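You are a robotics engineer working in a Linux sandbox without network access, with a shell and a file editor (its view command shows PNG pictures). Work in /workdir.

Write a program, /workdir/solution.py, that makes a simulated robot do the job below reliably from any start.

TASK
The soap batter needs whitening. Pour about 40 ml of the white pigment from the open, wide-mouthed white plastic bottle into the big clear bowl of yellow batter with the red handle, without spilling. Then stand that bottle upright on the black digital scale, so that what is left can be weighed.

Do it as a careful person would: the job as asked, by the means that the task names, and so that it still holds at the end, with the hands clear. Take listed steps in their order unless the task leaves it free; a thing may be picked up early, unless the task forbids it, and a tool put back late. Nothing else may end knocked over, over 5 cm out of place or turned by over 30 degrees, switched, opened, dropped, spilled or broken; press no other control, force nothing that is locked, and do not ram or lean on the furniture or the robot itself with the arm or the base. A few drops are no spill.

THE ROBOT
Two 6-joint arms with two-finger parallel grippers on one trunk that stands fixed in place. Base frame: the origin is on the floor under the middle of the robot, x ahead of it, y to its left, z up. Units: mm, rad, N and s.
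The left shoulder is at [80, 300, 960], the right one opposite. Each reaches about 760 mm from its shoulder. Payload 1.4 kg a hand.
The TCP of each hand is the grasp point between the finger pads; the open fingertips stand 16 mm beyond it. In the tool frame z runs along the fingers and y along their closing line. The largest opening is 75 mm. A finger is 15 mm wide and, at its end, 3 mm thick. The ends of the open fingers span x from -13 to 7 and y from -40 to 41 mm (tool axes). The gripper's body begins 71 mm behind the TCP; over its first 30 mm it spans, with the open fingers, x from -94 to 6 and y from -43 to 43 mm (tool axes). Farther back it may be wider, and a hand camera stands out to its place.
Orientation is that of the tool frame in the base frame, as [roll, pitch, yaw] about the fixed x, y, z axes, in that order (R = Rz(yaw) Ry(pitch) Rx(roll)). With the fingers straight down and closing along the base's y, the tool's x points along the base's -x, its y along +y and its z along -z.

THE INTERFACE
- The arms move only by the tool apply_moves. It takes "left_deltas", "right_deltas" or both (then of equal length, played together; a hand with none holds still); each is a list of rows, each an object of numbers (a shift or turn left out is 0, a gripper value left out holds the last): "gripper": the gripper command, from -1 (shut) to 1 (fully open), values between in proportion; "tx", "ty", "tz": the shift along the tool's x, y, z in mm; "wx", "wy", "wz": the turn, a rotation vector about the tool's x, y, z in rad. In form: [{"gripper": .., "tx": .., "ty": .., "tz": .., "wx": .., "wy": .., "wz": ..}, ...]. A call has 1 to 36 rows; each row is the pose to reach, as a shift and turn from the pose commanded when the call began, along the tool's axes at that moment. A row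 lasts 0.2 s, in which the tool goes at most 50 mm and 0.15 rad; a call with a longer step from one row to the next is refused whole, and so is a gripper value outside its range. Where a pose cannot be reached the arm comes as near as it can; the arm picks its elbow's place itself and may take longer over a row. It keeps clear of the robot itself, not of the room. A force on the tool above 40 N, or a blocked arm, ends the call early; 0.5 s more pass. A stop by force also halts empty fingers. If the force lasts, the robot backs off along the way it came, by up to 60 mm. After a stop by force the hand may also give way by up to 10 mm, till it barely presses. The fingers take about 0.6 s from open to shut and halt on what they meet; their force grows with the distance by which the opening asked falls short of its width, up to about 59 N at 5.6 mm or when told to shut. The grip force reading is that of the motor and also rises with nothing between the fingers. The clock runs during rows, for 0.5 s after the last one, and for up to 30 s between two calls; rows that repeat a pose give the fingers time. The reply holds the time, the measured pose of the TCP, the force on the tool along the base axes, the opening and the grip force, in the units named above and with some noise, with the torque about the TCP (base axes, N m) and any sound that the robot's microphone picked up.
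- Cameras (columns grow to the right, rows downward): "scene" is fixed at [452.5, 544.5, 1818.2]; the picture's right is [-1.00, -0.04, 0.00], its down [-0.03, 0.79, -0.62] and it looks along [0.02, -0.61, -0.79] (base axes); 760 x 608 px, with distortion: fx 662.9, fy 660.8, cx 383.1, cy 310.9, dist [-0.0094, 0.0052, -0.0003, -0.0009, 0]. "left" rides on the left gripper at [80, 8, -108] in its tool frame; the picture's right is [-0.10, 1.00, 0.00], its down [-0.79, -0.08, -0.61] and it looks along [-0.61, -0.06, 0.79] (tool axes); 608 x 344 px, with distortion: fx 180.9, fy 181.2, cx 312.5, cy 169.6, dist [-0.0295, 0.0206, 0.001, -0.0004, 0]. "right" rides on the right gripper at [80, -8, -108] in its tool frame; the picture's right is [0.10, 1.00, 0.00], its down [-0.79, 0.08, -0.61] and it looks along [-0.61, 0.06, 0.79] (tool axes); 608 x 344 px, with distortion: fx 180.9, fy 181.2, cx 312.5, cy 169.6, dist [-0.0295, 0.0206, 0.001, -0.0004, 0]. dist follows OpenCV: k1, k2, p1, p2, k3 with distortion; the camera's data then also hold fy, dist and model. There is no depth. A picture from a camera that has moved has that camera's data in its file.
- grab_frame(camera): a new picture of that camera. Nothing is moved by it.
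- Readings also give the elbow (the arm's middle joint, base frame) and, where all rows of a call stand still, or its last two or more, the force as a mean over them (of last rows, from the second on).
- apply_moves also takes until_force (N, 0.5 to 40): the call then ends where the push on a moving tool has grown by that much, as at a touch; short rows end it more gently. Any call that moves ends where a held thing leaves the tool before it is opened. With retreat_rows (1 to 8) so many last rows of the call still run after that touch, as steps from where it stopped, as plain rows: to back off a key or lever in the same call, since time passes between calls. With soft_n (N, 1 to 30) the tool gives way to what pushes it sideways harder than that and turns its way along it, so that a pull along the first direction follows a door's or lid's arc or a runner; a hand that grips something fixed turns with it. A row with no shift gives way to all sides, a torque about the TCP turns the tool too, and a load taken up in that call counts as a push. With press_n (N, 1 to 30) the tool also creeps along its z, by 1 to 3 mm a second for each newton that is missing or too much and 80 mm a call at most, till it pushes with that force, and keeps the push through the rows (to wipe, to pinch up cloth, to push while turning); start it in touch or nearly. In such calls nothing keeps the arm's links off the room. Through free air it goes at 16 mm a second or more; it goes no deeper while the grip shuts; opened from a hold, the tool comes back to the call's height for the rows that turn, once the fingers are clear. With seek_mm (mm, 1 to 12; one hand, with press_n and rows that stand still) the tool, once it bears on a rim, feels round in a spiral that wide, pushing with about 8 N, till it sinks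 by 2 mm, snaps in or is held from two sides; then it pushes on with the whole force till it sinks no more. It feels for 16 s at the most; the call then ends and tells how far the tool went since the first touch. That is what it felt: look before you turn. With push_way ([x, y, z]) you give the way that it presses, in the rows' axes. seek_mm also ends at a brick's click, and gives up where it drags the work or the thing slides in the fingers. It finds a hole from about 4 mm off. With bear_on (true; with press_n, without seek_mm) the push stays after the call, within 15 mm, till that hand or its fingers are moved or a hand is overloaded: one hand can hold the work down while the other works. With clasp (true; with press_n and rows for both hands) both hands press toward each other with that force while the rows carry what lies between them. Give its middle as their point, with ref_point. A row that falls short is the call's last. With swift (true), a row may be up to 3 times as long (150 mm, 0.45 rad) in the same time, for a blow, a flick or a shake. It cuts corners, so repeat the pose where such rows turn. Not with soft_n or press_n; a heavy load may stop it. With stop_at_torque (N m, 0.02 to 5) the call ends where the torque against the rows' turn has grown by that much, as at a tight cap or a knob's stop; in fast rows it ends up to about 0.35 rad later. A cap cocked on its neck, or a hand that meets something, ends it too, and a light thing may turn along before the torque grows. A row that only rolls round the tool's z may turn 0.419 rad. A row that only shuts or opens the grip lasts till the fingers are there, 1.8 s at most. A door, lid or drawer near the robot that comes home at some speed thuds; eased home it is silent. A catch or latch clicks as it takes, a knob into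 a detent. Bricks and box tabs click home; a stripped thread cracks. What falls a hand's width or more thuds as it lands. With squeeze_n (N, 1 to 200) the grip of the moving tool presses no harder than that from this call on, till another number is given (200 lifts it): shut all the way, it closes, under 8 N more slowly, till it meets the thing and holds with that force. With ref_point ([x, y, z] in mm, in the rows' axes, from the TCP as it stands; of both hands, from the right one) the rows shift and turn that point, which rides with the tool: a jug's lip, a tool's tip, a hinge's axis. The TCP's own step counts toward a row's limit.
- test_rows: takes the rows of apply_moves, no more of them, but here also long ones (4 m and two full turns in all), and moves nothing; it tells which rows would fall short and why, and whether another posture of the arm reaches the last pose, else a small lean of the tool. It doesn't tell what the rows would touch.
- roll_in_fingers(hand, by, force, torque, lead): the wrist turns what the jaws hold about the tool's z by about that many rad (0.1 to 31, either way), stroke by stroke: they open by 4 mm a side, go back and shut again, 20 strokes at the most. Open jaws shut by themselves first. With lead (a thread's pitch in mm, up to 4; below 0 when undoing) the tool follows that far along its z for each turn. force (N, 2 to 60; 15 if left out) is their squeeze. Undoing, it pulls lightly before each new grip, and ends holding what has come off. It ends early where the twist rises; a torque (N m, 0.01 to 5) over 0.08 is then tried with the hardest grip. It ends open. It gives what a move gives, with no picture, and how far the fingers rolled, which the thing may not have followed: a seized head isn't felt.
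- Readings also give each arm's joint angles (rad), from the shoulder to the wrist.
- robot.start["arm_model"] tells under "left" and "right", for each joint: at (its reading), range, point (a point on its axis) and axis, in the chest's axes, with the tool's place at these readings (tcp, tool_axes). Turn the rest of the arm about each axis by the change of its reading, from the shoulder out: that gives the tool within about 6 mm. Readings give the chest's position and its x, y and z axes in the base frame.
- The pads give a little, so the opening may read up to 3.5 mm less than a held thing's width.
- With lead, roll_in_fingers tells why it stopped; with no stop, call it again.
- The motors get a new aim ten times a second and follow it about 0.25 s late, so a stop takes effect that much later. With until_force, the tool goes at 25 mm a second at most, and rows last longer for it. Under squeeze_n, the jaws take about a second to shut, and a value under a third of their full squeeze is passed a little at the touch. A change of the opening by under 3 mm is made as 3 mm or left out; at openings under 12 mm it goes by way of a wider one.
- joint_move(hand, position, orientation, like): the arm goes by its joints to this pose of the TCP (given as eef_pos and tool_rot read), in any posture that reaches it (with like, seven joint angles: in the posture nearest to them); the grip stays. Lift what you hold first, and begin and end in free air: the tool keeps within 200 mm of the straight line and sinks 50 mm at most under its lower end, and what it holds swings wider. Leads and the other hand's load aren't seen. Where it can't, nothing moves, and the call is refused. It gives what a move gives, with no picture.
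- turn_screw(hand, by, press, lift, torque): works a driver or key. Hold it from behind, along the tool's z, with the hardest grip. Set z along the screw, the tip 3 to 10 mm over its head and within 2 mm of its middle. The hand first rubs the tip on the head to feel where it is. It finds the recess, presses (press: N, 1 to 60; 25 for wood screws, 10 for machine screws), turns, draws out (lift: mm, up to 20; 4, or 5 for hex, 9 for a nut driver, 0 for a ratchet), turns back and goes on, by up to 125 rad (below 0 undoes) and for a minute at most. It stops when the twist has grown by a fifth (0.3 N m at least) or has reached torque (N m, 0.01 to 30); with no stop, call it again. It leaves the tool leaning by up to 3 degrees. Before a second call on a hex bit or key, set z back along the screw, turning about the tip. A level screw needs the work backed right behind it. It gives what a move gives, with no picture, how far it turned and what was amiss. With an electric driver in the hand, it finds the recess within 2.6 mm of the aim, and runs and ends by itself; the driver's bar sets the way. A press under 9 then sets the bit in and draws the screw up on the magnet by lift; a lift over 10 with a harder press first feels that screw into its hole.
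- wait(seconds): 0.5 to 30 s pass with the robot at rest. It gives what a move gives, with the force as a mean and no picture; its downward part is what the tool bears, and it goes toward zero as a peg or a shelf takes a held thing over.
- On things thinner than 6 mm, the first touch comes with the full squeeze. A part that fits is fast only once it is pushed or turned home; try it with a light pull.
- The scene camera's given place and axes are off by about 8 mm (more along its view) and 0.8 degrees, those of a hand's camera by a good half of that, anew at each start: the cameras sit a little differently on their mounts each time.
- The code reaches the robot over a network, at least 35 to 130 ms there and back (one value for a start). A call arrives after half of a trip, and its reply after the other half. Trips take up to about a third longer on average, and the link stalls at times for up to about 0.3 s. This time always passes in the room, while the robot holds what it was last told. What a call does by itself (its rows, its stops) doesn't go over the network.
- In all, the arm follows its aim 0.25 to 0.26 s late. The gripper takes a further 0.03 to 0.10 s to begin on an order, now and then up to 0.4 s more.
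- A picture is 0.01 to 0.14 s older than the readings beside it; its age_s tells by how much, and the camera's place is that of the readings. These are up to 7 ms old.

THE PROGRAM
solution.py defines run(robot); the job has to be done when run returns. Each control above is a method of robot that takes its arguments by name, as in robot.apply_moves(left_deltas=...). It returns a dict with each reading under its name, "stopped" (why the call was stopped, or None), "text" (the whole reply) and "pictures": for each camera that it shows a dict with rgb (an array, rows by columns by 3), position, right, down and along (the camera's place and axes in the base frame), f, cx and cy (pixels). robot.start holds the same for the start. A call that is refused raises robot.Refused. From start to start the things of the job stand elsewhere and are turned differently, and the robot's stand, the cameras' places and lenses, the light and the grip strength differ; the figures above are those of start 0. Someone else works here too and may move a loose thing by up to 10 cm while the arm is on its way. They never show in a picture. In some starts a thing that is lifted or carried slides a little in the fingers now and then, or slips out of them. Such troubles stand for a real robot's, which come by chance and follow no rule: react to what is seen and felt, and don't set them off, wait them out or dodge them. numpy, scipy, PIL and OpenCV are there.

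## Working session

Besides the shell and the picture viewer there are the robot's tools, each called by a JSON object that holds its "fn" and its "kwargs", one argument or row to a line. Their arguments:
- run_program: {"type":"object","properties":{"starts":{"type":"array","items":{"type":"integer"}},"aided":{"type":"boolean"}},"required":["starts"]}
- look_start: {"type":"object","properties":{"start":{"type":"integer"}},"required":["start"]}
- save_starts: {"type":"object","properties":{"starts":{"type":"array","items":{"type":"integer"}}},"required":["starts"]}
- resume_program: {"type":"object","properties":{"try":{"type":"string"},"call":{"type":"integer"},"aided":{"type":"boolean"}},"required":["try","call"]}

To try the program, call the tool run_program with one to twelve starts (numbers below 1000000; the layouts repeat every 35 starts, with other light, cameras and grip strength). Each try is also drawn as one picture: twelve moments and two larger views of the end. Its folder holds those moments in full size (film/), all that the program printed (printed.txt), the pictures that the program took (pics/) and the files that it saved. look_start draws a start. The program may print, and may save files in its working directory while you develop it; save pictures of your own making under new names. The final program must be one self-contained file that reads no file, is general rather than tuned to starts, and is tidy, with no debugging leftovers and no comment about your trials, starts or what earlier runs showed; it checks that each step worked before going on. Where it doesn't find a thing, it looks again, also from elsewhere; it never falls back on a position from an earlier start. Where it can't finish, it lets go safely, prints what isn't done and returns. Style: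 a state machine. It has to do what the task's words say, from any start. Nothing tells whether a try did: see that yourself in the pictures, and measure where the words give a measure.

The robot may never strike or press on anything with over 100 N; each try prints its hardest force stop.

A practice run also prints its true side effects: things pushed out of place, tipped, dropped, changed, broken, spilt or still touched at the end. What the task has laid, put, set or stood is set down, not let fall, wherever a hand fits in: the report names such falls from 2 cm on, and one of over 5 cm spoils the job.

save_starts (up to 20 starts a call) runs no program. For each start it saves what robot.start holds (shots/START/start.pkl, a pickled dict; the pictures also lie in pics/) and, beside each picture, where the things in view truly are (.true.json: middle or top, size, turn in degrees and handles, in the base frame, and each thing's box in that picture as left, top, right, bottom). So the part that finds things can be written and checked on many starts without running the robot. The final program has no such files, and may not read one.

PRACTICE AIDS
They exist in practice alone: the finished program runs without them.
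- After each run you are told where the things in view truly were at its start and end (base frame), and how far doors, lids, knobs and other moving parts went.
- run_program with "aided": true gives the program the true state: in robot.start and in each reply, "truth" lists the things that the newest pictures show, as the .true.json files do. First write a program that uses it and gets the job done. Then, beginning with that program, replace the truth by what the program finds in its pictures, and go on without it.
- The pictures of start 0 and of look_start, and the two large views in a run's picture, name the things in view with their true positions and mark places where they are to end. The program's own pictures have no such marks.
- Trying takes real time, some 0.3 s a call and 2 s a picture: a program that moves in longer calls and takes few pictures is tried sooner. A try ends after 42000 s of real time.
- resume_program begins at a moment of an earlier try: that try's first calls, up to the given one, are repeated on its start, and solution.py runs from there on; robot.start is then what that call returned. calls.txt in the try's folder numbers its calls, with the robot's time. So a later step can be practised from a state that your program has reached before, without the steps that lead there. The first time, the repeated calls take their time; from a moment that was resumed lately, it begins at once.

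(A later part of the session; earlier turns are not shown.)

```bash
cd /workdir && ls && ls src && wc -l src/*.py && ls runs | tail -20
```

```text
__pycache__
calfing.py
cam.py
crops.py
dev
disp.py
dump.py
dump2.py
ed.py
fits.py
kin.py
lg.sh
lib.py
mk.sh
mont.py
o1
o2
pics
ref.pk
runs
scn.py
shots
solution.py
src
src_c3
src_c4
start0
t1.py
t2.py
t7.py
t_bot.py
t_bundle.py
t_close.py
t_cmp.py
t_conf.py
t_creep.py
t_d.py
t_findb.py
t_fing.py
t_flow.py
t_flow2.py
t_g2.py
t_gauge.py
t_held.py
t_held2.py
t_hull.py
t_kin.py
t_lay.py
t_plan.py
t_plan2.py
t_prof.py
t_r2.py
t_reach.py
t_rect.py
t_ref.py
t_ref2.py
t_round.py
t_scene.py
t_scene2.py
t_sil.py
t_slide.py
z1.py
zoom.py
a_head.py
b_arm.py
c_view.py
d_find.py
e_bottle.py
e_level.py
f_plan.py
g_hand.py
h_job.py
z_dev.py
   92 src/a_head.py
   89 src/b_arm.py
  110 src/c_view.py
   97 src/d_find.py
  130 src/e_bottle.py
  122 src/e_level.py
  215 src/f_plan.py
  234 src/g_hand.py
  297 src/h_job.py
   74 src/z_dev.py
 1460 total
016_start7
016_start8
016_start9
017_start45
018_start35
018_start36
018_start37
018_start38
018_start39
018_start41
018_start42
018_start44
022_start116
022_start2
022_start35
022_start36
022_start37
022_start39
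022_start41
022_start42
```

View /workdir/pics/m.png

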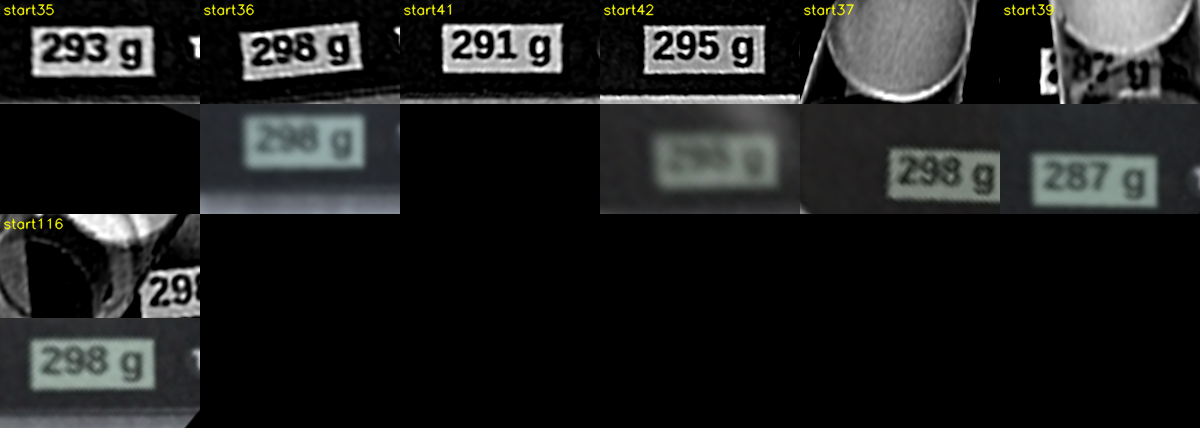

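```bash
cd /workdir && cat src/a_head.py src/b_arm.py src/c_view.py src/d_find.py
```

```text
"""Pour about 40 ml of pigment into the batter bowl, then stand the bottle on the scale.

Lengths are in mm, angles in rad and volumes in ml. A pose is a 4 x 4 matrix.
"""
import itertools
from dataclasses import dataclass, replace

import cv2
import numpy as np
from scipy.ndimage import map_coordinates
from scipy.optimize import brentq, least_squares
from scipy.spatial.transform import Rotation

DOSE = 40.0
HANDS = ("right", "left")
UP = np.array([0.0, 0.0, 1.0])
DEG = np.pi / 180

TABLE = 900.0
SCALE_TOP = TABLE + 18
SCALE_HALF = np.array([110.0, 85.0])
PAN_AHEAD = 18.0
BOWL_TOP = TABLE + 130
BOWL_RADIUS = 118.0
BATTER_TOP = TABLE + 78
BATTER_RADIUS = 106.0
BOTTLE_HEIGHT = 150.0
BODY_RADIUS = 34.4
NECK_RADIUS = 26.8


class Trouble(Exception):
    """A step did not work out; the text says why."""


# --------------------------------------------------------------------------- geometry

def unit(v):
    return v / np.maximum(np.linalg.norm(v, axis=-1, keepdims=True), 1e-9)


def wrap(angle):
    return (angle + np.pi) % (2 * np.pi) - np.pi


def ramp(values, low, high):
    return np.clip((values - low) / (high - low), 0, 1)


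def heading(angle):
    return np.stack([np.cos(angle), np.sin(angle), np.zeros_like(angle)], -1)


def bearing(v):
    return np.arctan2(v[..., 1], v[..., 0])


def turn(vector):
    vector = np.asarray(vector, float)
    return Rotation.from_rotvec(vector.reshape(-1, 3)).as_matrix().reshape(vector.shape + (3,))


def turn_vector(matrix):
    return Rotation.from_matrix(matrix).as_rotvec()


def turn_onto(a, b):
    """The smallest turn that takes direction a to direction b."""
    axis = np.cross(a, b)
    return turn(unit(axis) * np.arctan2(np.linalg.norm(axis), a @ b))


def pose(place=(0, 0, 0), axes=np.eye(3)):
    place, axes = np.asarray(place, float), np.asarray(axes, float)
    result = np.zeros(np.broadcast_shapes(place.shape[:-1], axes.shape[:-2]) + (4, 4))
    result[..., :3, :3], result[..., :3, 3], result[..., 3, 3] = axes, place, 1
    return result


def inverse(frame):
    return np.linalg.inv(frame)


def carry(frame, points):
    """Points given in a frame (or in each of a stack of frames), in the outer coordinates."""
    return points @ np.swapaxes(frame[..., :3, :3], -1, -2) + frame[..., None, :3, 3]


def ring(radius, height, count):
    return radius * heading(np.arange(count) * 2 * np.pi / count) + height * UP


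# --------------------------------------------------------------------------- arm geometry

class Kinematics:
    """A yaw joint, three parallel pitch joints and a wrist whose last two axes meet."""

    def __init__(self, model, chest):
        moving = [i for i, (low, high) in enumerate(model["range"]) if high > low]
        at, points, axes, self.limits = (
            np.array(model[key], float)[moving] for key in ("at", "point", "axis", "range"))
        self.limits[[0, 4, 5]] -= self.limits[[0, 4, 5]].mean(1, keepdims=True)
        points += chest
        self.base = np.r_[points[0, :2], points[1, 2]]
        self.shoulder = np.linalg.norm(points[1] - self.base)
        wrist = points[5] + axes[5] * ((points[4] - points[5]) @ axes[5])
        links = np.diff([*points[1:4], wrist], axis=0)
        self.lengths = np.linalg.norm(links, axis=1)
        self.bends = wrap(np.arctan2(links @ np.cross(axes[1], UP), links[:, 2]) - np.cumsum(at[1:4]))
        self.tool = np.array(model["tool_axes"]) @ (np.array(model["tcp"]) + chest - wrist)

    def joints(self, q):
        """The places of the shoulder, the elbow, the forearm's end and the wrist."""
        angles = np.cumsum(q[..., 1:4], -1) + self.bends
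        out = heading(q[..., :1])
        links = self.lengths[:, None] * (np.sin(angles)[..., None] * out + np.cos(angles)[..., None] * UP)
        return self.base + np.cumsum(np.concatenate([self.shoulder * out, links], -2), -2)

    def forward(self, q):
        x, y, z = np.eye(3)
        axes = (turn(q[..., :1] * z) @ turn(q[..., 1:4].sum(-1, keepdims=True) * y)
                @ turn(q[..., 4:5] * x) @ turn(q[..., 5:] * z))
        return pose(self.joints(q)[..., 3, :] + axes @ self.tool, axes)

    def solve(self, target, margin=0.12):
        """The joint angles that come nearest to a pose, and by about how much (mm) they miss it."""
        axes = target[..., :3, :3]
        wrist = target[..., :3, 3] - axes @ self.tool - self.base
        yaw = bearing(wrist)
        m = turn(-yaw[..., None] * UP) @ axes
        slope = wrap(np.arctan2(m[..., 0, 2], m[..., 2, 2]) - 2) + 2
        upper, lower, last = self.lengths
        out = np.hypot(wrist[..., 0], wrist[..., 1]) - self.shoulder - last * np.sin(slope + self.bends[2])
        rise = wrist[..., 2] - last * np.cos(slope + self.bends[2])
        stretched = upper ** 2 + lower ** 2 + 2 * upper * lower * np.cos(2 * margin)
        short = np.maximum(out - np.sqrt(np.maximum(stretched - rise ** 2, 0)), 0)
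        out = out - short
        elbow = np.arccos(np.clip((out ** 2 + rise ** 2 - upper ** 2 - lower ** 2) / (2 * upper * lower), -1, 1))
        first = np.arctan2(out, rise) - np.arctan2(lower * np.sin(elbow), upper + lower * np.cos(elbow))
        q2, q23 = first - self.bends[0], first + elbow - self.bends[1]
        q = np.stack([yaw, q2, q23 - q2, slope - q23, -np.arcsin(np.clip(m[..., 1, 2], -1, 1)),
                      np.arctan2(m[..., 1, 0], m[..., 1, 1])], -1)
        allowed = np.clip(q, self.limits[:, 0] + margin, self.limits[:, 1] - margin)
        return allowed, short + 200 * np.abs(q - allowed).sum(-1)

    def strain(self, q):
        """A cost that grows toward full stretch and toward the joints' limits."""
        room = np.minimum(q - self.limits[:, 0], self.limits[:, 1] - q).min(-1)
        return ramp(-q[..., 2], -1.1, -0.5) ** 2 + ramp(-room, -0.45, -0.1) ** 2


def level_hand(yaw, pitch):
    """The tool's axes with the fingers pointing this way and dipped by pitch, camera below."""
    return turn(np.asarray(yaw)[..., None] * UP) @ turn([0, np.pi / 2 + pitch, 0])


def mirrored(rows):
    rows = np.array(rows, float)
    return np.vstack([rows, rows * ([1, -1, 1, 1][:rows.shape[1]])])


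# Balls (x, y, z, radius) that cover the hand in the tool frame, and the bottle in its own.
FINGER_BALLS = mirrored([[0, 39, 12, 5], [-1, 41, -10, 7], [-20, 41, -10, 6], [-2, 52, -45, 11], [-42, 45, -30, 9],
                         [-35, 52, -47, 11], [-60, 50, -44, 11], [-86, 52, -50, 11]])
BODY_BALLS = mirrored([[-4, 34, -70, 12], [-84, 34, -70, 12], [-44, 30, -75, 15], [-44, 0, -105, 34],
                       [-44, 0, -150, 36]])
CAMERA_BALLS = mirrored([[15, 8, -108, 7], [45, 8, -108, 7], [84, 8, -112, 15]])
HAND_BALLS = np.vstack([FINGER_BALLS, BODY_BALLS, CAMERA_BALLS])
BOTTLE_BALLS = np.vstack([np.c_[ring(radius - 5, height, 8), np.full(8, 5.0)]
                          for radius, height in ((33, 5), (34, 45), (34, 85), (35, 123), (26, 146))])


def hand_balls(arm, q, held=None):
    """The middles and radii of balls that cover the forearm, the hand and the bottle in it."""
    balls = HAND_BALLS if held is None else np.vstack(
        [HAND_BALLS, np.c_[carry(held, BOTTLE_BALLS[:, :3]), BOTTLE_BALLS[:, 3]]])
    joints = arm.joints(q)
    forearm = np.stack([(joints[..., 1, :] + joints[..., 2, :]) / 2, joints[..., 2, :], joints[..., 3, :]], -2)
    return np.concatenate([carry(arm.forward(q), balls[:, :3]), forearm], -2), np.r_[balls[:, 3], 35, 42, 38]


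# --------------------------------------------------------------------------- pictures

class View:
    """A picture with its camera's pose, and a mask of what the robot itself hides."""

    def __init__(self, picture, frame=None):
        self.rgb = picture["rgb"].astype(np.float32)
        self.focal = np.array([picture["f"], picture.get("fy", picture["f"])])
        self.middle = np.array([picture["cx"], picture["cy"]])
        self.distortion = picture.get("dist", [0] * 5)
        self.frame = camera_pose(picture) if frame is None else frame
        self.clear = np.ones(self.rgb.shape[:2], np.float32)
        self.grey = np.log(cv2.GaussianBlur(self.rgb.mean(2), (0, 0), 0.5) + 10)

    @property
    def eye(self):
        return self.frame[:3, 3]

    def project(self, points):
        local = (points - self.eye) @ inverse(self.frame[:3, :3]).T
        depth = np.maximum(local[..., 2], 1.0)
        x, y = np.clip(local[..., 0] / depth, -4, 4), np.clip(local[..., 1] / depth, -4, 4)
        k1, k2, p1, p2, _ = self.distortion
        r2 = x * x + y * y
        gain = 1 + k1 * r2 + k2 * r2 * r2
        bent = [x * gain + 2 * p1 * x * y + p2 * (r2 + 2 * x * x),
                y * gain + 2 * p2 * x * y + p1 * (r2 + 2 * y * y)]
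        return np.stack(bent, -1) * self.focal + self.middle

    def hide(self, points, margin=3):
        """Mask out the convex hull of these points."""
        points = points[(points - self.eye) @ self.frame[:3, 2] > 5]
        if len(points) > 2:
            hull = cv2.convexHull(np.round(self.project(points)).astype(np.int32))
            cv2.fillConvexPoly(self.clear, hull, 0)
            cv2.polylines(self.clear, [hull], True, 0, 2 * margin + 1)

    def colours(self):
        """The picture scaled so that the table and the walls are a neutral 1."""
        smooth = cv2.GaussianBlur(self.rgb, (0, 0), 1.0)
        pixels = smooth[self.clear > 0][::7]
        light = pixels.mean(1)
        return smooth / np.median(pixels[light >= np.median(light)], axis=0)

    def orientation(self, blur):
        """The way in which the picture brightens, plain and as a doubled angle, at lengths up to 1."""
        gy, gx = np.gradient(cv2.GaussianBlur(self.grey, (0, 0), 0.75))
        energy = gx * gx + gy * gy
        length = np.sqrt(energy + 4 * np.median(energy[self.clear > 0]) + 1e-6)
        x, y = gx / length * self.clear, gy / length * self.clear
        return cv2.GaussianBlur(np.stack([x, y, x * x - y * y, 2 * x * y], -1), (0, 0), blur)


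def camera_pose(picture):
    axes = np.array([picture[key] for key in ("right", "down", "along")], float).T
    return pose(picture["position"], Rotation.from_matrix(axes).as_matrix())


def sample(image, pixels):
    """The image's values at these pixels; zero outside of it."""
    flat = pixels.reshape(-1, 2).astype(np.float32)
    grid = np.resize(flat, (-(-len(flat) // 1024), 1024, 2))
    values = cv2.remap(image.astype(np.float32, copy=False), grid, None, cv2.INTER_LINEAR)
    return values.reshape(-1, *image.shape[2:])[:len(flat)].reshape(pixels.shape[:-1] + image.shape[2:])


def edge_agreement(view, field, points, tangents, sign=0):
    """For each model point, how well an edge in the picture runs along its tangent.

    With a sign, the edge should also brighten (+1) or darken (-1) to the tangent's right.
    """
    pixels = view.project(points)
    y, x = np.moveaxis(unit(view.project(points + tangents) - pixels) * [1, -1], -1, 0)
    values, share = sample(field, pixels), np.abs(sign) / 2
    return (share * sign * (values[..., 0] * x + values[..., 1] * y)
            + (1 - share) * (values[..., 2] * (x * x - y * y) + values[..., 3] * 2 * x * y))


def edge_targets(view, points, tangents, reach, sign):
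    """The middle of the contrast within reach pixels across each model point: its place, normal and weight.

    The sign is that of edge_agreement.
    """
    pixels = view.project(points)
    along = unit(view.project(points + tangents) - pixels)
    normal = np.c_[-along[:, 1], along[:, 0]]
    shifts = np.arange(-reach - 0.5, reach + 0.51, 0.25)[:, None]
    x, y = np.moveaxis(pixels + shifts[..., None] * normal + np.arange(-2, 3)[:, None, None, None] * along, -1, 0)
    profile = map_coordinates(view.grey, [y, x], order=3, mode="nearest", prefilter=False).mean(0)
    slope, shifts = 100 * (profile[4:] - profile[:-4]), shifts[2:-2]
    slope = np.where(sign == 0, np.abs(slope), np.maximum(slope * sign, 0))
    mass = (slope * np.cos(shifts / reach * np.pi / 2)) ** 2
    targets = pixels + ((mass * shifts).sum(0) / (mass.sum(0) + 1e-6))[:, None] * normal
    return targets, normal, ramp(np.log1p(slope.max(0)), 0.4, 1.6) * (sample(view.clear, targets) > 0.99)


def snap_to_edges(view, model, start, spread, reach, sign=0, prior=0):
    """The parameters with which model(parameters) = (points, tangents) lies on the picture's edges."""
    found = np.array(start, float)
    for _ in range(8):
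        targets, normal, weight = edge_targets(view, *model(found), reach, sign)

        def misfit(parameters):
            across = ((view.project(model(parameters)[0]) - targets) * normal).sum(1)
            return np.r_[weight * across / (0.1 * reach), (parameters - prior) / spread / 2]

        found = least_squares(misfit, found, x_scale=spread, loss="soft_l1", max_nfev=4).x
    return found


# --------------------------------------------------------------------------- bowl and scale

CELL = 4.0
FARTHEST_MOVE = 130.0
PLAUSIBLE = 0.6
STENCIL = np.stack(np.meshgrid(*[np.arange(-42, 43) * CELL] * 2, indexing="ij"), -1)
WORK_AREA = np.array([[340, -600], [900, 600]])


@dataclass
class Sighting:
    """Where a thing was seen. A score of 1 or more is a sure find."""
    place: np.ndarray
    yaw: float
    score: float

    def distance(self, place):
        return np.linalg.norm((place - self.place)[..., :2], axis=-1)


def better(old, new):
    """The surer of two sightings; where they agree, the place stays that of the first."""
    best = new if old is None or new.score > old.score else old
    agree = old is not None and old.score > PLAUSIBLE and old.distance(best.place) < 60
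    return replace(best, place=old.place) if agree else best


def search_area(last, height):
    """A level grid of places around a last sighting, or over the whole work area, with a margin.

    Also gives what each place adds to a score: the last place holds against all but clearly better ones.
    """
    low, high = last.place[:2] + [[-FARTHEST_MOVE], [FARTHEST_MOVE]] if last else WORK_AREA
    cells = [np.arange(a // CELL - 42, b // CELL + 43) * CELL for a, b in zip(low, high)]
    places = np.stack(np.meshgrid(*cells, height, indexing="ij"), -1)[:, :, 0]
    if last:
        distance = last.distance(places)
        return places, np.select([distance < 9, distance < FARTHEST_MOVE], [0.3, 0], -np.inf)
    return places, np.where(((places[..., :2] > low) & (places[..., :2] < high)).all(-1), 0, -np.inf)


def from_above(view, image, places):
    """An image of values from 0 to 1 laid onto these places; one half where they are hidden."""
    return 0.5 + sample((image - 0.5) * view.clear, view.project(places))


def coverage(plan, shape):
    """For each place on the plan, its mean over the shape laid there."""
    return cv2.filter2D(plan, -1, shape.astype(np.float32) / shape.sum(), borderType=cv2.BORDER_CONSTANT)


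def best_placement(rate, places, favour):
    """The place and yaw where rate(x, y) of the turned stencil is highest."""
    best = Sighting(np.zeros(3), 0.0, -np.inf)
    for yaw in np.arange(0, 360, 5) * DEG:
        scores = rate(*np.moveaxis(STENCIL @ turn(yaw * UP)[:2, :2], -1, 0)) + favour
        cell = np.unravel_index(scores.argmax(), scores.shape)
        if scores[cell] > best.score:
            best = Sighting(places[cell], yaw, float(scores[cell]))
    return best


def find_bowl(view, last=None):
    """The middle of the rim and the way to the spout: a yellow disc with a red band beside it."""
    places, favour = search_area(last, BOWL_TOP)
    r, g, b = np.moveaxis(view.colours() + 0.05, -1, 0)
    yellow = ramp((np.minimum(r, g) - b - 0.7 * np.abs(r - g)) / r, 0.03, 0.22)
    red = ramp((r - g - np.abs(g - b)) / r, 0.04, 0.2)
    batter, handle = from_above(view, yellow, places - (BOWL_TOP - BATTER_TOP) * UP), from_above(view, red, places)
    radius = np.linalg.norm(STENCIL, axis=-1)
    disc = coverage(batter, radius < BATTER_RADIUS) - coverage(batter, abs(radius - BATTER_RADIUS - 14) < 12)

    def rate(x, y):
        band = (x < 0) & (radius > BOWL_RADIUS - 2) & (radius < 153) & (abs(y) < 77)
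        around = (x < 0) & (radius > BOWL_RADIUS - 2) & (radius < 167) & (abs(y) < 93) & ~band
        return disc + coverage(handle, band) - coverage(handle, around)

    return best_placement(rate, places, favour)


def find_scale(view, last=None):
    """The middle of the scale and the way from its display: a dark slab with a green window."""
    places, favour = search_area(last, SCALE_TOP)
    r, g, b = np.moveaxis(view.colours() + 0.05, -1, 0)
    dark = from_above(view, ramp(-g, -0.65, -0.4), places)
    green = from_above(view, ramp((g - np.maximum(r, b)) / g, 0.01, 0.06) * ramp(g, 0.4, 0.6), places)

    def rate(x, y):
        inset = np.minimum(SCALE_HALF[0] - abs(x), SCALE_HALF[1] - abs(y))
        window = (abs(x + 86) < 12) & (abs(y) < 30)
        slab = coverage(dark, (inset > 0) & ~window) + coverage(dark, (inset > 0) & (inset < 12))
        surround = coverage(dark, (inset < -6) & (inset > -30))
        return slab - 2 * surround + 2 * coverage(green, window) - 1

    return best_placement(rate, places, favour)
```

```bash
cd /workdir && cat src/e_bottle.py src/e_level.py
```

```text
# --------------------------------------------------------------------------- fingers and bottle

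def shifted(parameters):
    """A pose from a shift and a turn vector, side by side."""
    return pose(parameters[..., :3], turn(parameters[..., 3:]))


def finger_edges(name):
    """Points on the open fingers' outline in the tool frame, their tangents and the way out."""
    side = 1 if name == "left" else -1
    edges = [([6.8, side * 8, -64.4], [6.8, side * 20, -64.4], UP, 6)]
    for s in (1, -1):
        outer = [[6, s * 40.4, 13], [6, s * 44.9, -12], [6, s * 57.3, -42]]
        inner = [[-10.9, s * 37.5, 10], [-23.1, s * 37.5, -6], [-31.7, s * 37.5, -20]]
        edges += [(*outer[:2], [0, s, 0], 8), (*outer[1:], [0, s, 0], 8), (*inner[:2], [0, -s, 0], 6),
                  (*inner[1:], [0, -s, 0], 5), ([6, s * 38.3, 14.5], [6, s * 39.3, 14.5], UP, 2)]
    rows = [(np.add(a, np.subtract(b, a) * (k + 0.5) / count), unit(np.subtract(b, a)), out)
            for a, b, out, count in edges for k in range(count)]
    return np.moveaxis(np.array(rows, float), 1, 0)


def camera_mount(picture, tool, name):
    """The hand camera's true pose in the tool frame, from where its picture shows the open fingers."""
    view = View(picture, inverse(tool) @ camera_pose(picture))
    points, tangents, outward = finger_edges(name)
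    pixels = view.project(points)
    along = view.project(points + tangents) - pixels
    normal = unit(np.c_[-along[:, 1], along[:, 0]])
    sign = np.sign(((view.project(points + outward) - pixels) * normal).sum(1))
    shifts = np.array(list(itertools.product(np.arange(-15, 15.1, 1.5), repeat=3)))
    tried, out = view.project(points + shifts[:, None]), 2 * sign[:, None] * normal
    contrast = np.clip(sample(view.grey, tried + out) - sample(view.grey, tried - out), -0.6, 0.6).mean(1)
    about = pose(view.eye)

    def moved(parameters):
        return about @ shifted(parameters) @ inverse(about)

    found = snap_to_edges(view, lambda p: (carry(moved(p), points), tangents),
                          np.r_[shifts[contrast.argmax()], 0, 0, 0], np.repeat([5, 0.01], 3), 3, sign)
    return inverse(moved(found)) @ view.frame, contrast.max()


# The bottle's outline (radius, height, slope) and its round edges (radius, height, half arc, sign).
BOTTLE_OUTLINE = np.array([(BODY_RADIUS, height, 0) for height in np.linspace(10, 112, 16)]
                          + [(34.2, 124, 0), (33.3, 128, 0.4), (30.8, 131.5, 0.7)]
                          + [(NECK_RADIUS, height, 0) for height in (139, 143, 147)])
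BOTTLE_HOOPS = np.array([(32.9, 2.0, 65, -1), (32.7, 119.2, 65, 0), (31.5, 130.8, 65, 0),
                         (NECK_RADIUS, 150.0, 70, 0)])
HOOP_SPREAD = np.linspace(-1, 1, 12)
BOTTLE_SIGNS = np.r_[np.zeros(2 * len(BOTTLE_OUTLINE)), np.repeat(BOTTLE_HOOPS[:, 3], len(HOOP_SPREAD))]
PART_ENDS = np.cumsum([len(BOTTLE_OUTLINE), len(BOTTLE_OUTLINE), len(HOOP_SPREAD)])


def bottle_edges(frame, eye):
    """Points and tangents of the edges that a bottle in this pose (or each of these) shows."""
    eye = carry(inverse(frame), eye[None])
    radius, height, slope = np.tile(BOTTLE_OUTLINE, (2, 1)).T
    grazing = (radius - (eye[..., 2] - height) * np.tan(slope)) / np.hypot(eye[..., 0], eye[..., 1])
    out = heading(bearing(eye) + np.repeat([1, -1], len(BOTTLE_OUTLINE)) * np.arccos(np.clip(grazing, -1, 1)))
    outline = radius[:, None] * out + height[:, None] * UP
    along = unit(np.cross(out + np.tan(slope)[:, None] * UP, eye - outline))
    around = bearing(eye) + np.outer(BOTTLE_HOOPS[:, 2], HOOP_SPREAD).ravel() * DEG
    radius, height = np.repeat(BOTTLE_HOOPS[:, :2], len(HOOP_SPREAD), 0).T[..., None]
    points = np.concatenate([outline, radius * heading(around) + height * UP], -2)
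    tangents = np.concatenate([along, heading(around + np.pi / 2)], -2)
    return carry(frame, points), tangents @ frame[..., :3, :3].swapaxes(-1, -2)


def fit_bottle(view, guess, spread, tries=10000):
    """The bottle's pose near a guess, and how well the picture bears it out (0 to 1).

    The spread is how far the guess may be off: away from the camera, sideways, upward, in
    lean to the side and in lean away.
    """
    facing = bearing(carry(inverse(guess), view.eye[None]))[0]
    middle = pose(75 * UP, turn((facing + np.pi) * UP))

    def placed(p):
        return guess @ middle @ shifted(np.concatenate([p, 0 * p[..., :1]], -1)) @ inverse(middle)

    def agreement(p, blur):
        edges = bottle_edges(placed(p), view.eye)
        return edge_agreement(view, view.orientation(blur), *edges, BOTTLE_SIGNS).mean(-1)

    rng, spread = np.random.default_rng(0), np.array(spread, float)
    pixel = np.linalg.norm((guess @ middle)[:3, 3] - view.eye) / view.focal[0]
    step = np.minimum(pixel * np.array([3.5, 1, 1, 0.017, 0.035]), spread / 3)
    cloud = rng.normal(size=(tries, 5)) * spread
    for blur in (3.0, 2.2, 1.6, 1.2, 0.8, 0.5):
        best = cloud[np.argsort(0.008 * ((cloud / spread) ** 2).sum(1) - agreement(cloud, blur))[:int(60 * blur)]]
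        cloud = np.vstack([best, np.repeat(best, 8, 0) + rng.normal(size=(8 * len(best), 5)) * step * 0.7 * blur])
    found = snap_to_edges(view, lambda p: bottle_edges(placed(p), view.eye), best[0], spread,
                          np.clip(3 / pixel, 2, 4), BOTTLE_SIGNS)
    return placed(found), float(agreement(found, 0.5))


def find_bottle(view, places):
    """Which of these places holds the bottle: both its sides, foot and top, around a white lower half."""
    colours = view.colours() + 0.05
    white = ramp(-np.ptp(colours, axis=2) / colours.mean(2), -0.2, -0.08) * ramp(colours.mean(2), 0.35, 0.55)
    inside = np.vstack([ring(18, height, 5) for height in (25, 45, 65)])

    def agreement(spots, blur):
        edges = edge_agreement(view, view.orientation(blur), *bottle_edges(pose(spots), view.eye), BOTTLE_SIGNS)
        return edges * sample(white, view.project(spots[:, None] + inside)).mean(-1, keepdims=True)

    scores, candidates = agreement(places, 1.5).mean(-1), []
    around = np.array(list(itertools.product(range(-6, 7), range(-6, 7), [0])))
    for _ in range(6):
        spots = places[scores.argmax()] + around
        scores[np.linalg.norm(places - spots.mean(0), axis=1) < 40] = -1
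        edges = np.vstack([agreement(spots + nearer * (view.eye - spots), 0.6) for nearer in (-0.025, 0, 0.025)])
        best = edges.mean(-1).argmax()
        weakest = min(part.mean() for part in np.split(edges[best], PART_ENDS))
        candidates.append(Sighting(spots[best % len(spots)], 0.0, float(edges[best].mean() + weakest) / 0.74))
    return max(candidates, key=lambda sighting: sighting.score)


def hide_hand(view, tool, name, fingers=True):
    """Mask out a hand's body and its open fingers in its own camera's picture."""
    side = 1 if name == "left" else -1
    boxes = [((-90, 7), (-43, 43), (-100, -71)), ((-20, 7), (-2 * side, 45 * side), (-75, -63))]
    parts = [np.array(list(itertools.product(*box)), float) for box in boxes]
    for s in (1, -1) if fingers else ():
        parts.append([1, s, 1] * np.array([[6, 37.5, 16], [-7, 37.5, 16], [6, 41, 16], [6, 37.5, -56], [6, 63, -56],
                                           [-32, 37.5, -20], [-95, 37.5, -56], [6, 58, -42]]))
    for part in parts:
        view.hide(carry(tool, part), margin=2)


# --------------------------------------------------------------------------- pigment

DRAIN_TIME = 6.5
RUN_ON = 1.3
MOST_PORTIONS = 12
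WALL = 1.0
SLICES = np.arange(2.25, BOTTLE_HEIGHT, 0.5)
BORE = np.interp(SLICES, [0, 5, 115, 119, 124, 128, 131.5, 135],
                 [31, BODY_RADIUS, BODY_RADIUS, 32.5, 34.2, 33.3, 30.8, NECK_RADIUS]) - WALL
SHORE = np.r_[np.linspace(-58, 58, 28), np.linspace(108, 252, 28)] * DEG


def volume_below(tilt, level):
    """What the bottle holds at this tilt, filled up to level above the middle of its foot."""
    chord = np.clip((level - np.cos(tilt) * SLICES) / (np.sin(tilt) * BORE + 1e-6), -1, 1)
    return (BORE ** 2 * (np.arccos(-chord) + chord * np.sqrt(1 - chord ** 2))).sum() * 0.5 / 1000


def capacity(tilt):
    """The most that the bottle holds at this tilt."""
    return volume_below(tilt, np.cos(tilt) * BOTTLE_HEIGHT - np.sin(tilt) * BORE[-1])


def brim_tilt(volume):
    """The tilt at which this much reaches the lip."""
    return brentq(lambda tilt: capacity(tilt) - np.clip(volume, 20, 450), 0.05, np.pi / 2 + 0.3)


def gauge(view, bottle):
    """The volume in the bottle, from where the pigment's level surface meets the wall.

    Also gives the bottle's true tilt and how well the picture bears the surface out (0 to 1).
    """
    eye = carry(inverse(bottle), view.eye[None])[0]
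    out, around = heading(bearing(eye) + SHORE), heading(bearing(eye) + SHORE + np.pi / 2)
    near, bore = np.abs(SHORE) < np.pi / 2, BODY_RADIUS - WALL

    def normal(p):
        return unit(np.concatenate([p[..., 1:], np.ones_like(p[..., :1])], -1)) @ bottle[:3, :3]

    def shore(p):
        up = normal(p)
        heights = p[..., :1] - bore * (up @ out.T) / up[..., 2:]
        tangents = around - ((up @ around.T) / up[..., 2:])[..., None] * UP
        return carry(bottle, bore * out + heights[..., None] * UP), unit(tangents) @ bottle[:3, :3].T, heights

    def seen(p):
        heights = shore(p)[2]
        from_above = ((eye - p[..., :1] * UP) * normal(p)).sum(-1, keepdims=True) > 0
        return (heights > 6) & (heights < 114) & (near | from_above)

    def agreement(p, blur):
        visible = seen(p)
        edges = edge_agreement(view, view.orientation(blur), *shore(p)[:2]) * visible
        return edges.sum(-1) / np.sqrt(np.maximum(visible.sum(-1), near.sum()) * near.sum())

    leans = np.arange(-0.1, 0.101, 0.02)
    cloud = np.array(list(itertools.product(np.arange(25, 115, 1.0), leans, leans)))
    steps = np.array(list(itertools.product((-1, 0, 1), repeat=3))) * [0.5, 0.008, 0.008]
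    for blur in (1.5, 1.0, 0.6):
        best = cloud[np.argsort(6 * (cloud[:, 1:] ** 2).sum(1) - agreement(cloud, blur))[:20]]
        cloud = (best[:, None] + blur * steps).reshape(-1, 3)
    visible = seen(best[0])
    found = snap_to_edges(view, lambda p: [part[visible] for part in shore(p)[:2]], best[0],
                          np.array([20, 0.04, 0.04]), 2.5, prior=best[0] * [1, 0, 0])
    tilt = np.arccos(normal(found)[2])
    return volume_below(tilt, found[0] * np.cos(tilt)), tilt, float(agreement(found, 0.5))


def agreeing(readings):
    """Those readings (volume, tilt error) whose volumes lie together."""
    groups = [[other for other in readings if abs(other[0] - volume) < 5] for volume, _ in readings]
    return max(groups, key=len, default=[])


class Dose:
    """What has been poured, and a model of the flow that each gauging corrects.

    The head, which is what stands above the lip, drains at a rate in proportion to itself.
    """

    def __init__(self):
        self.first_level = self.level = self.expected = None
        self.tilt_error, self.extra_head = 0.0, 6.0
        self.portions = 0

    @property
    def poured(self):
        return 0.0 if self.level is None else self.first_level - self.level

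    @property
    def done(self):
        return self.poured > DOSE - 3 or self.portions >= MOST_PORTIONS

    def next_portion(self):
        """Well short of what is missing, till little is left to pour."""
        missing = DOSE - self.poured
        return missing if missing < 17 else 0.68 * missing

    def tilt_for(self, head):
        return brim_tilt(self.level + self.extra_head - head) - self.tilt_error

    def head_at(self, tilt):
        return max(self.level + self.extra_head - capacity(tilt + self.tilt_error), 1.0)

    @staticmethod
    def pause_for(portion, head):
        """How long to stay tilted, besides the time that tilting to and fro lets it run."""
        return -DRAIN_TIME * np.log(1 - min(portion / head, 0.75)) - RUN_ON

    def expect(self, head, pause):
        self.expected = head * (1 - np.exp(-(pause + RUN_ON) / DRAIN_TIME))
        self.portions += 1

    def note(self, level, tilt_error):
        """Take in a gauging. Unless the bottle has slid meanwhile, it tells how far the model was off."""
        if self.expected is not None and abs(tilt_error - self.tilt_error) < 0.7 * DEG:
            self.extra_head += np.clip(self.level - level - self.expected, -15, 15)
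        self.first_level = self.first_level or level
        self.level, self.tilt_error, self.expected = level, tilt_error, None
```

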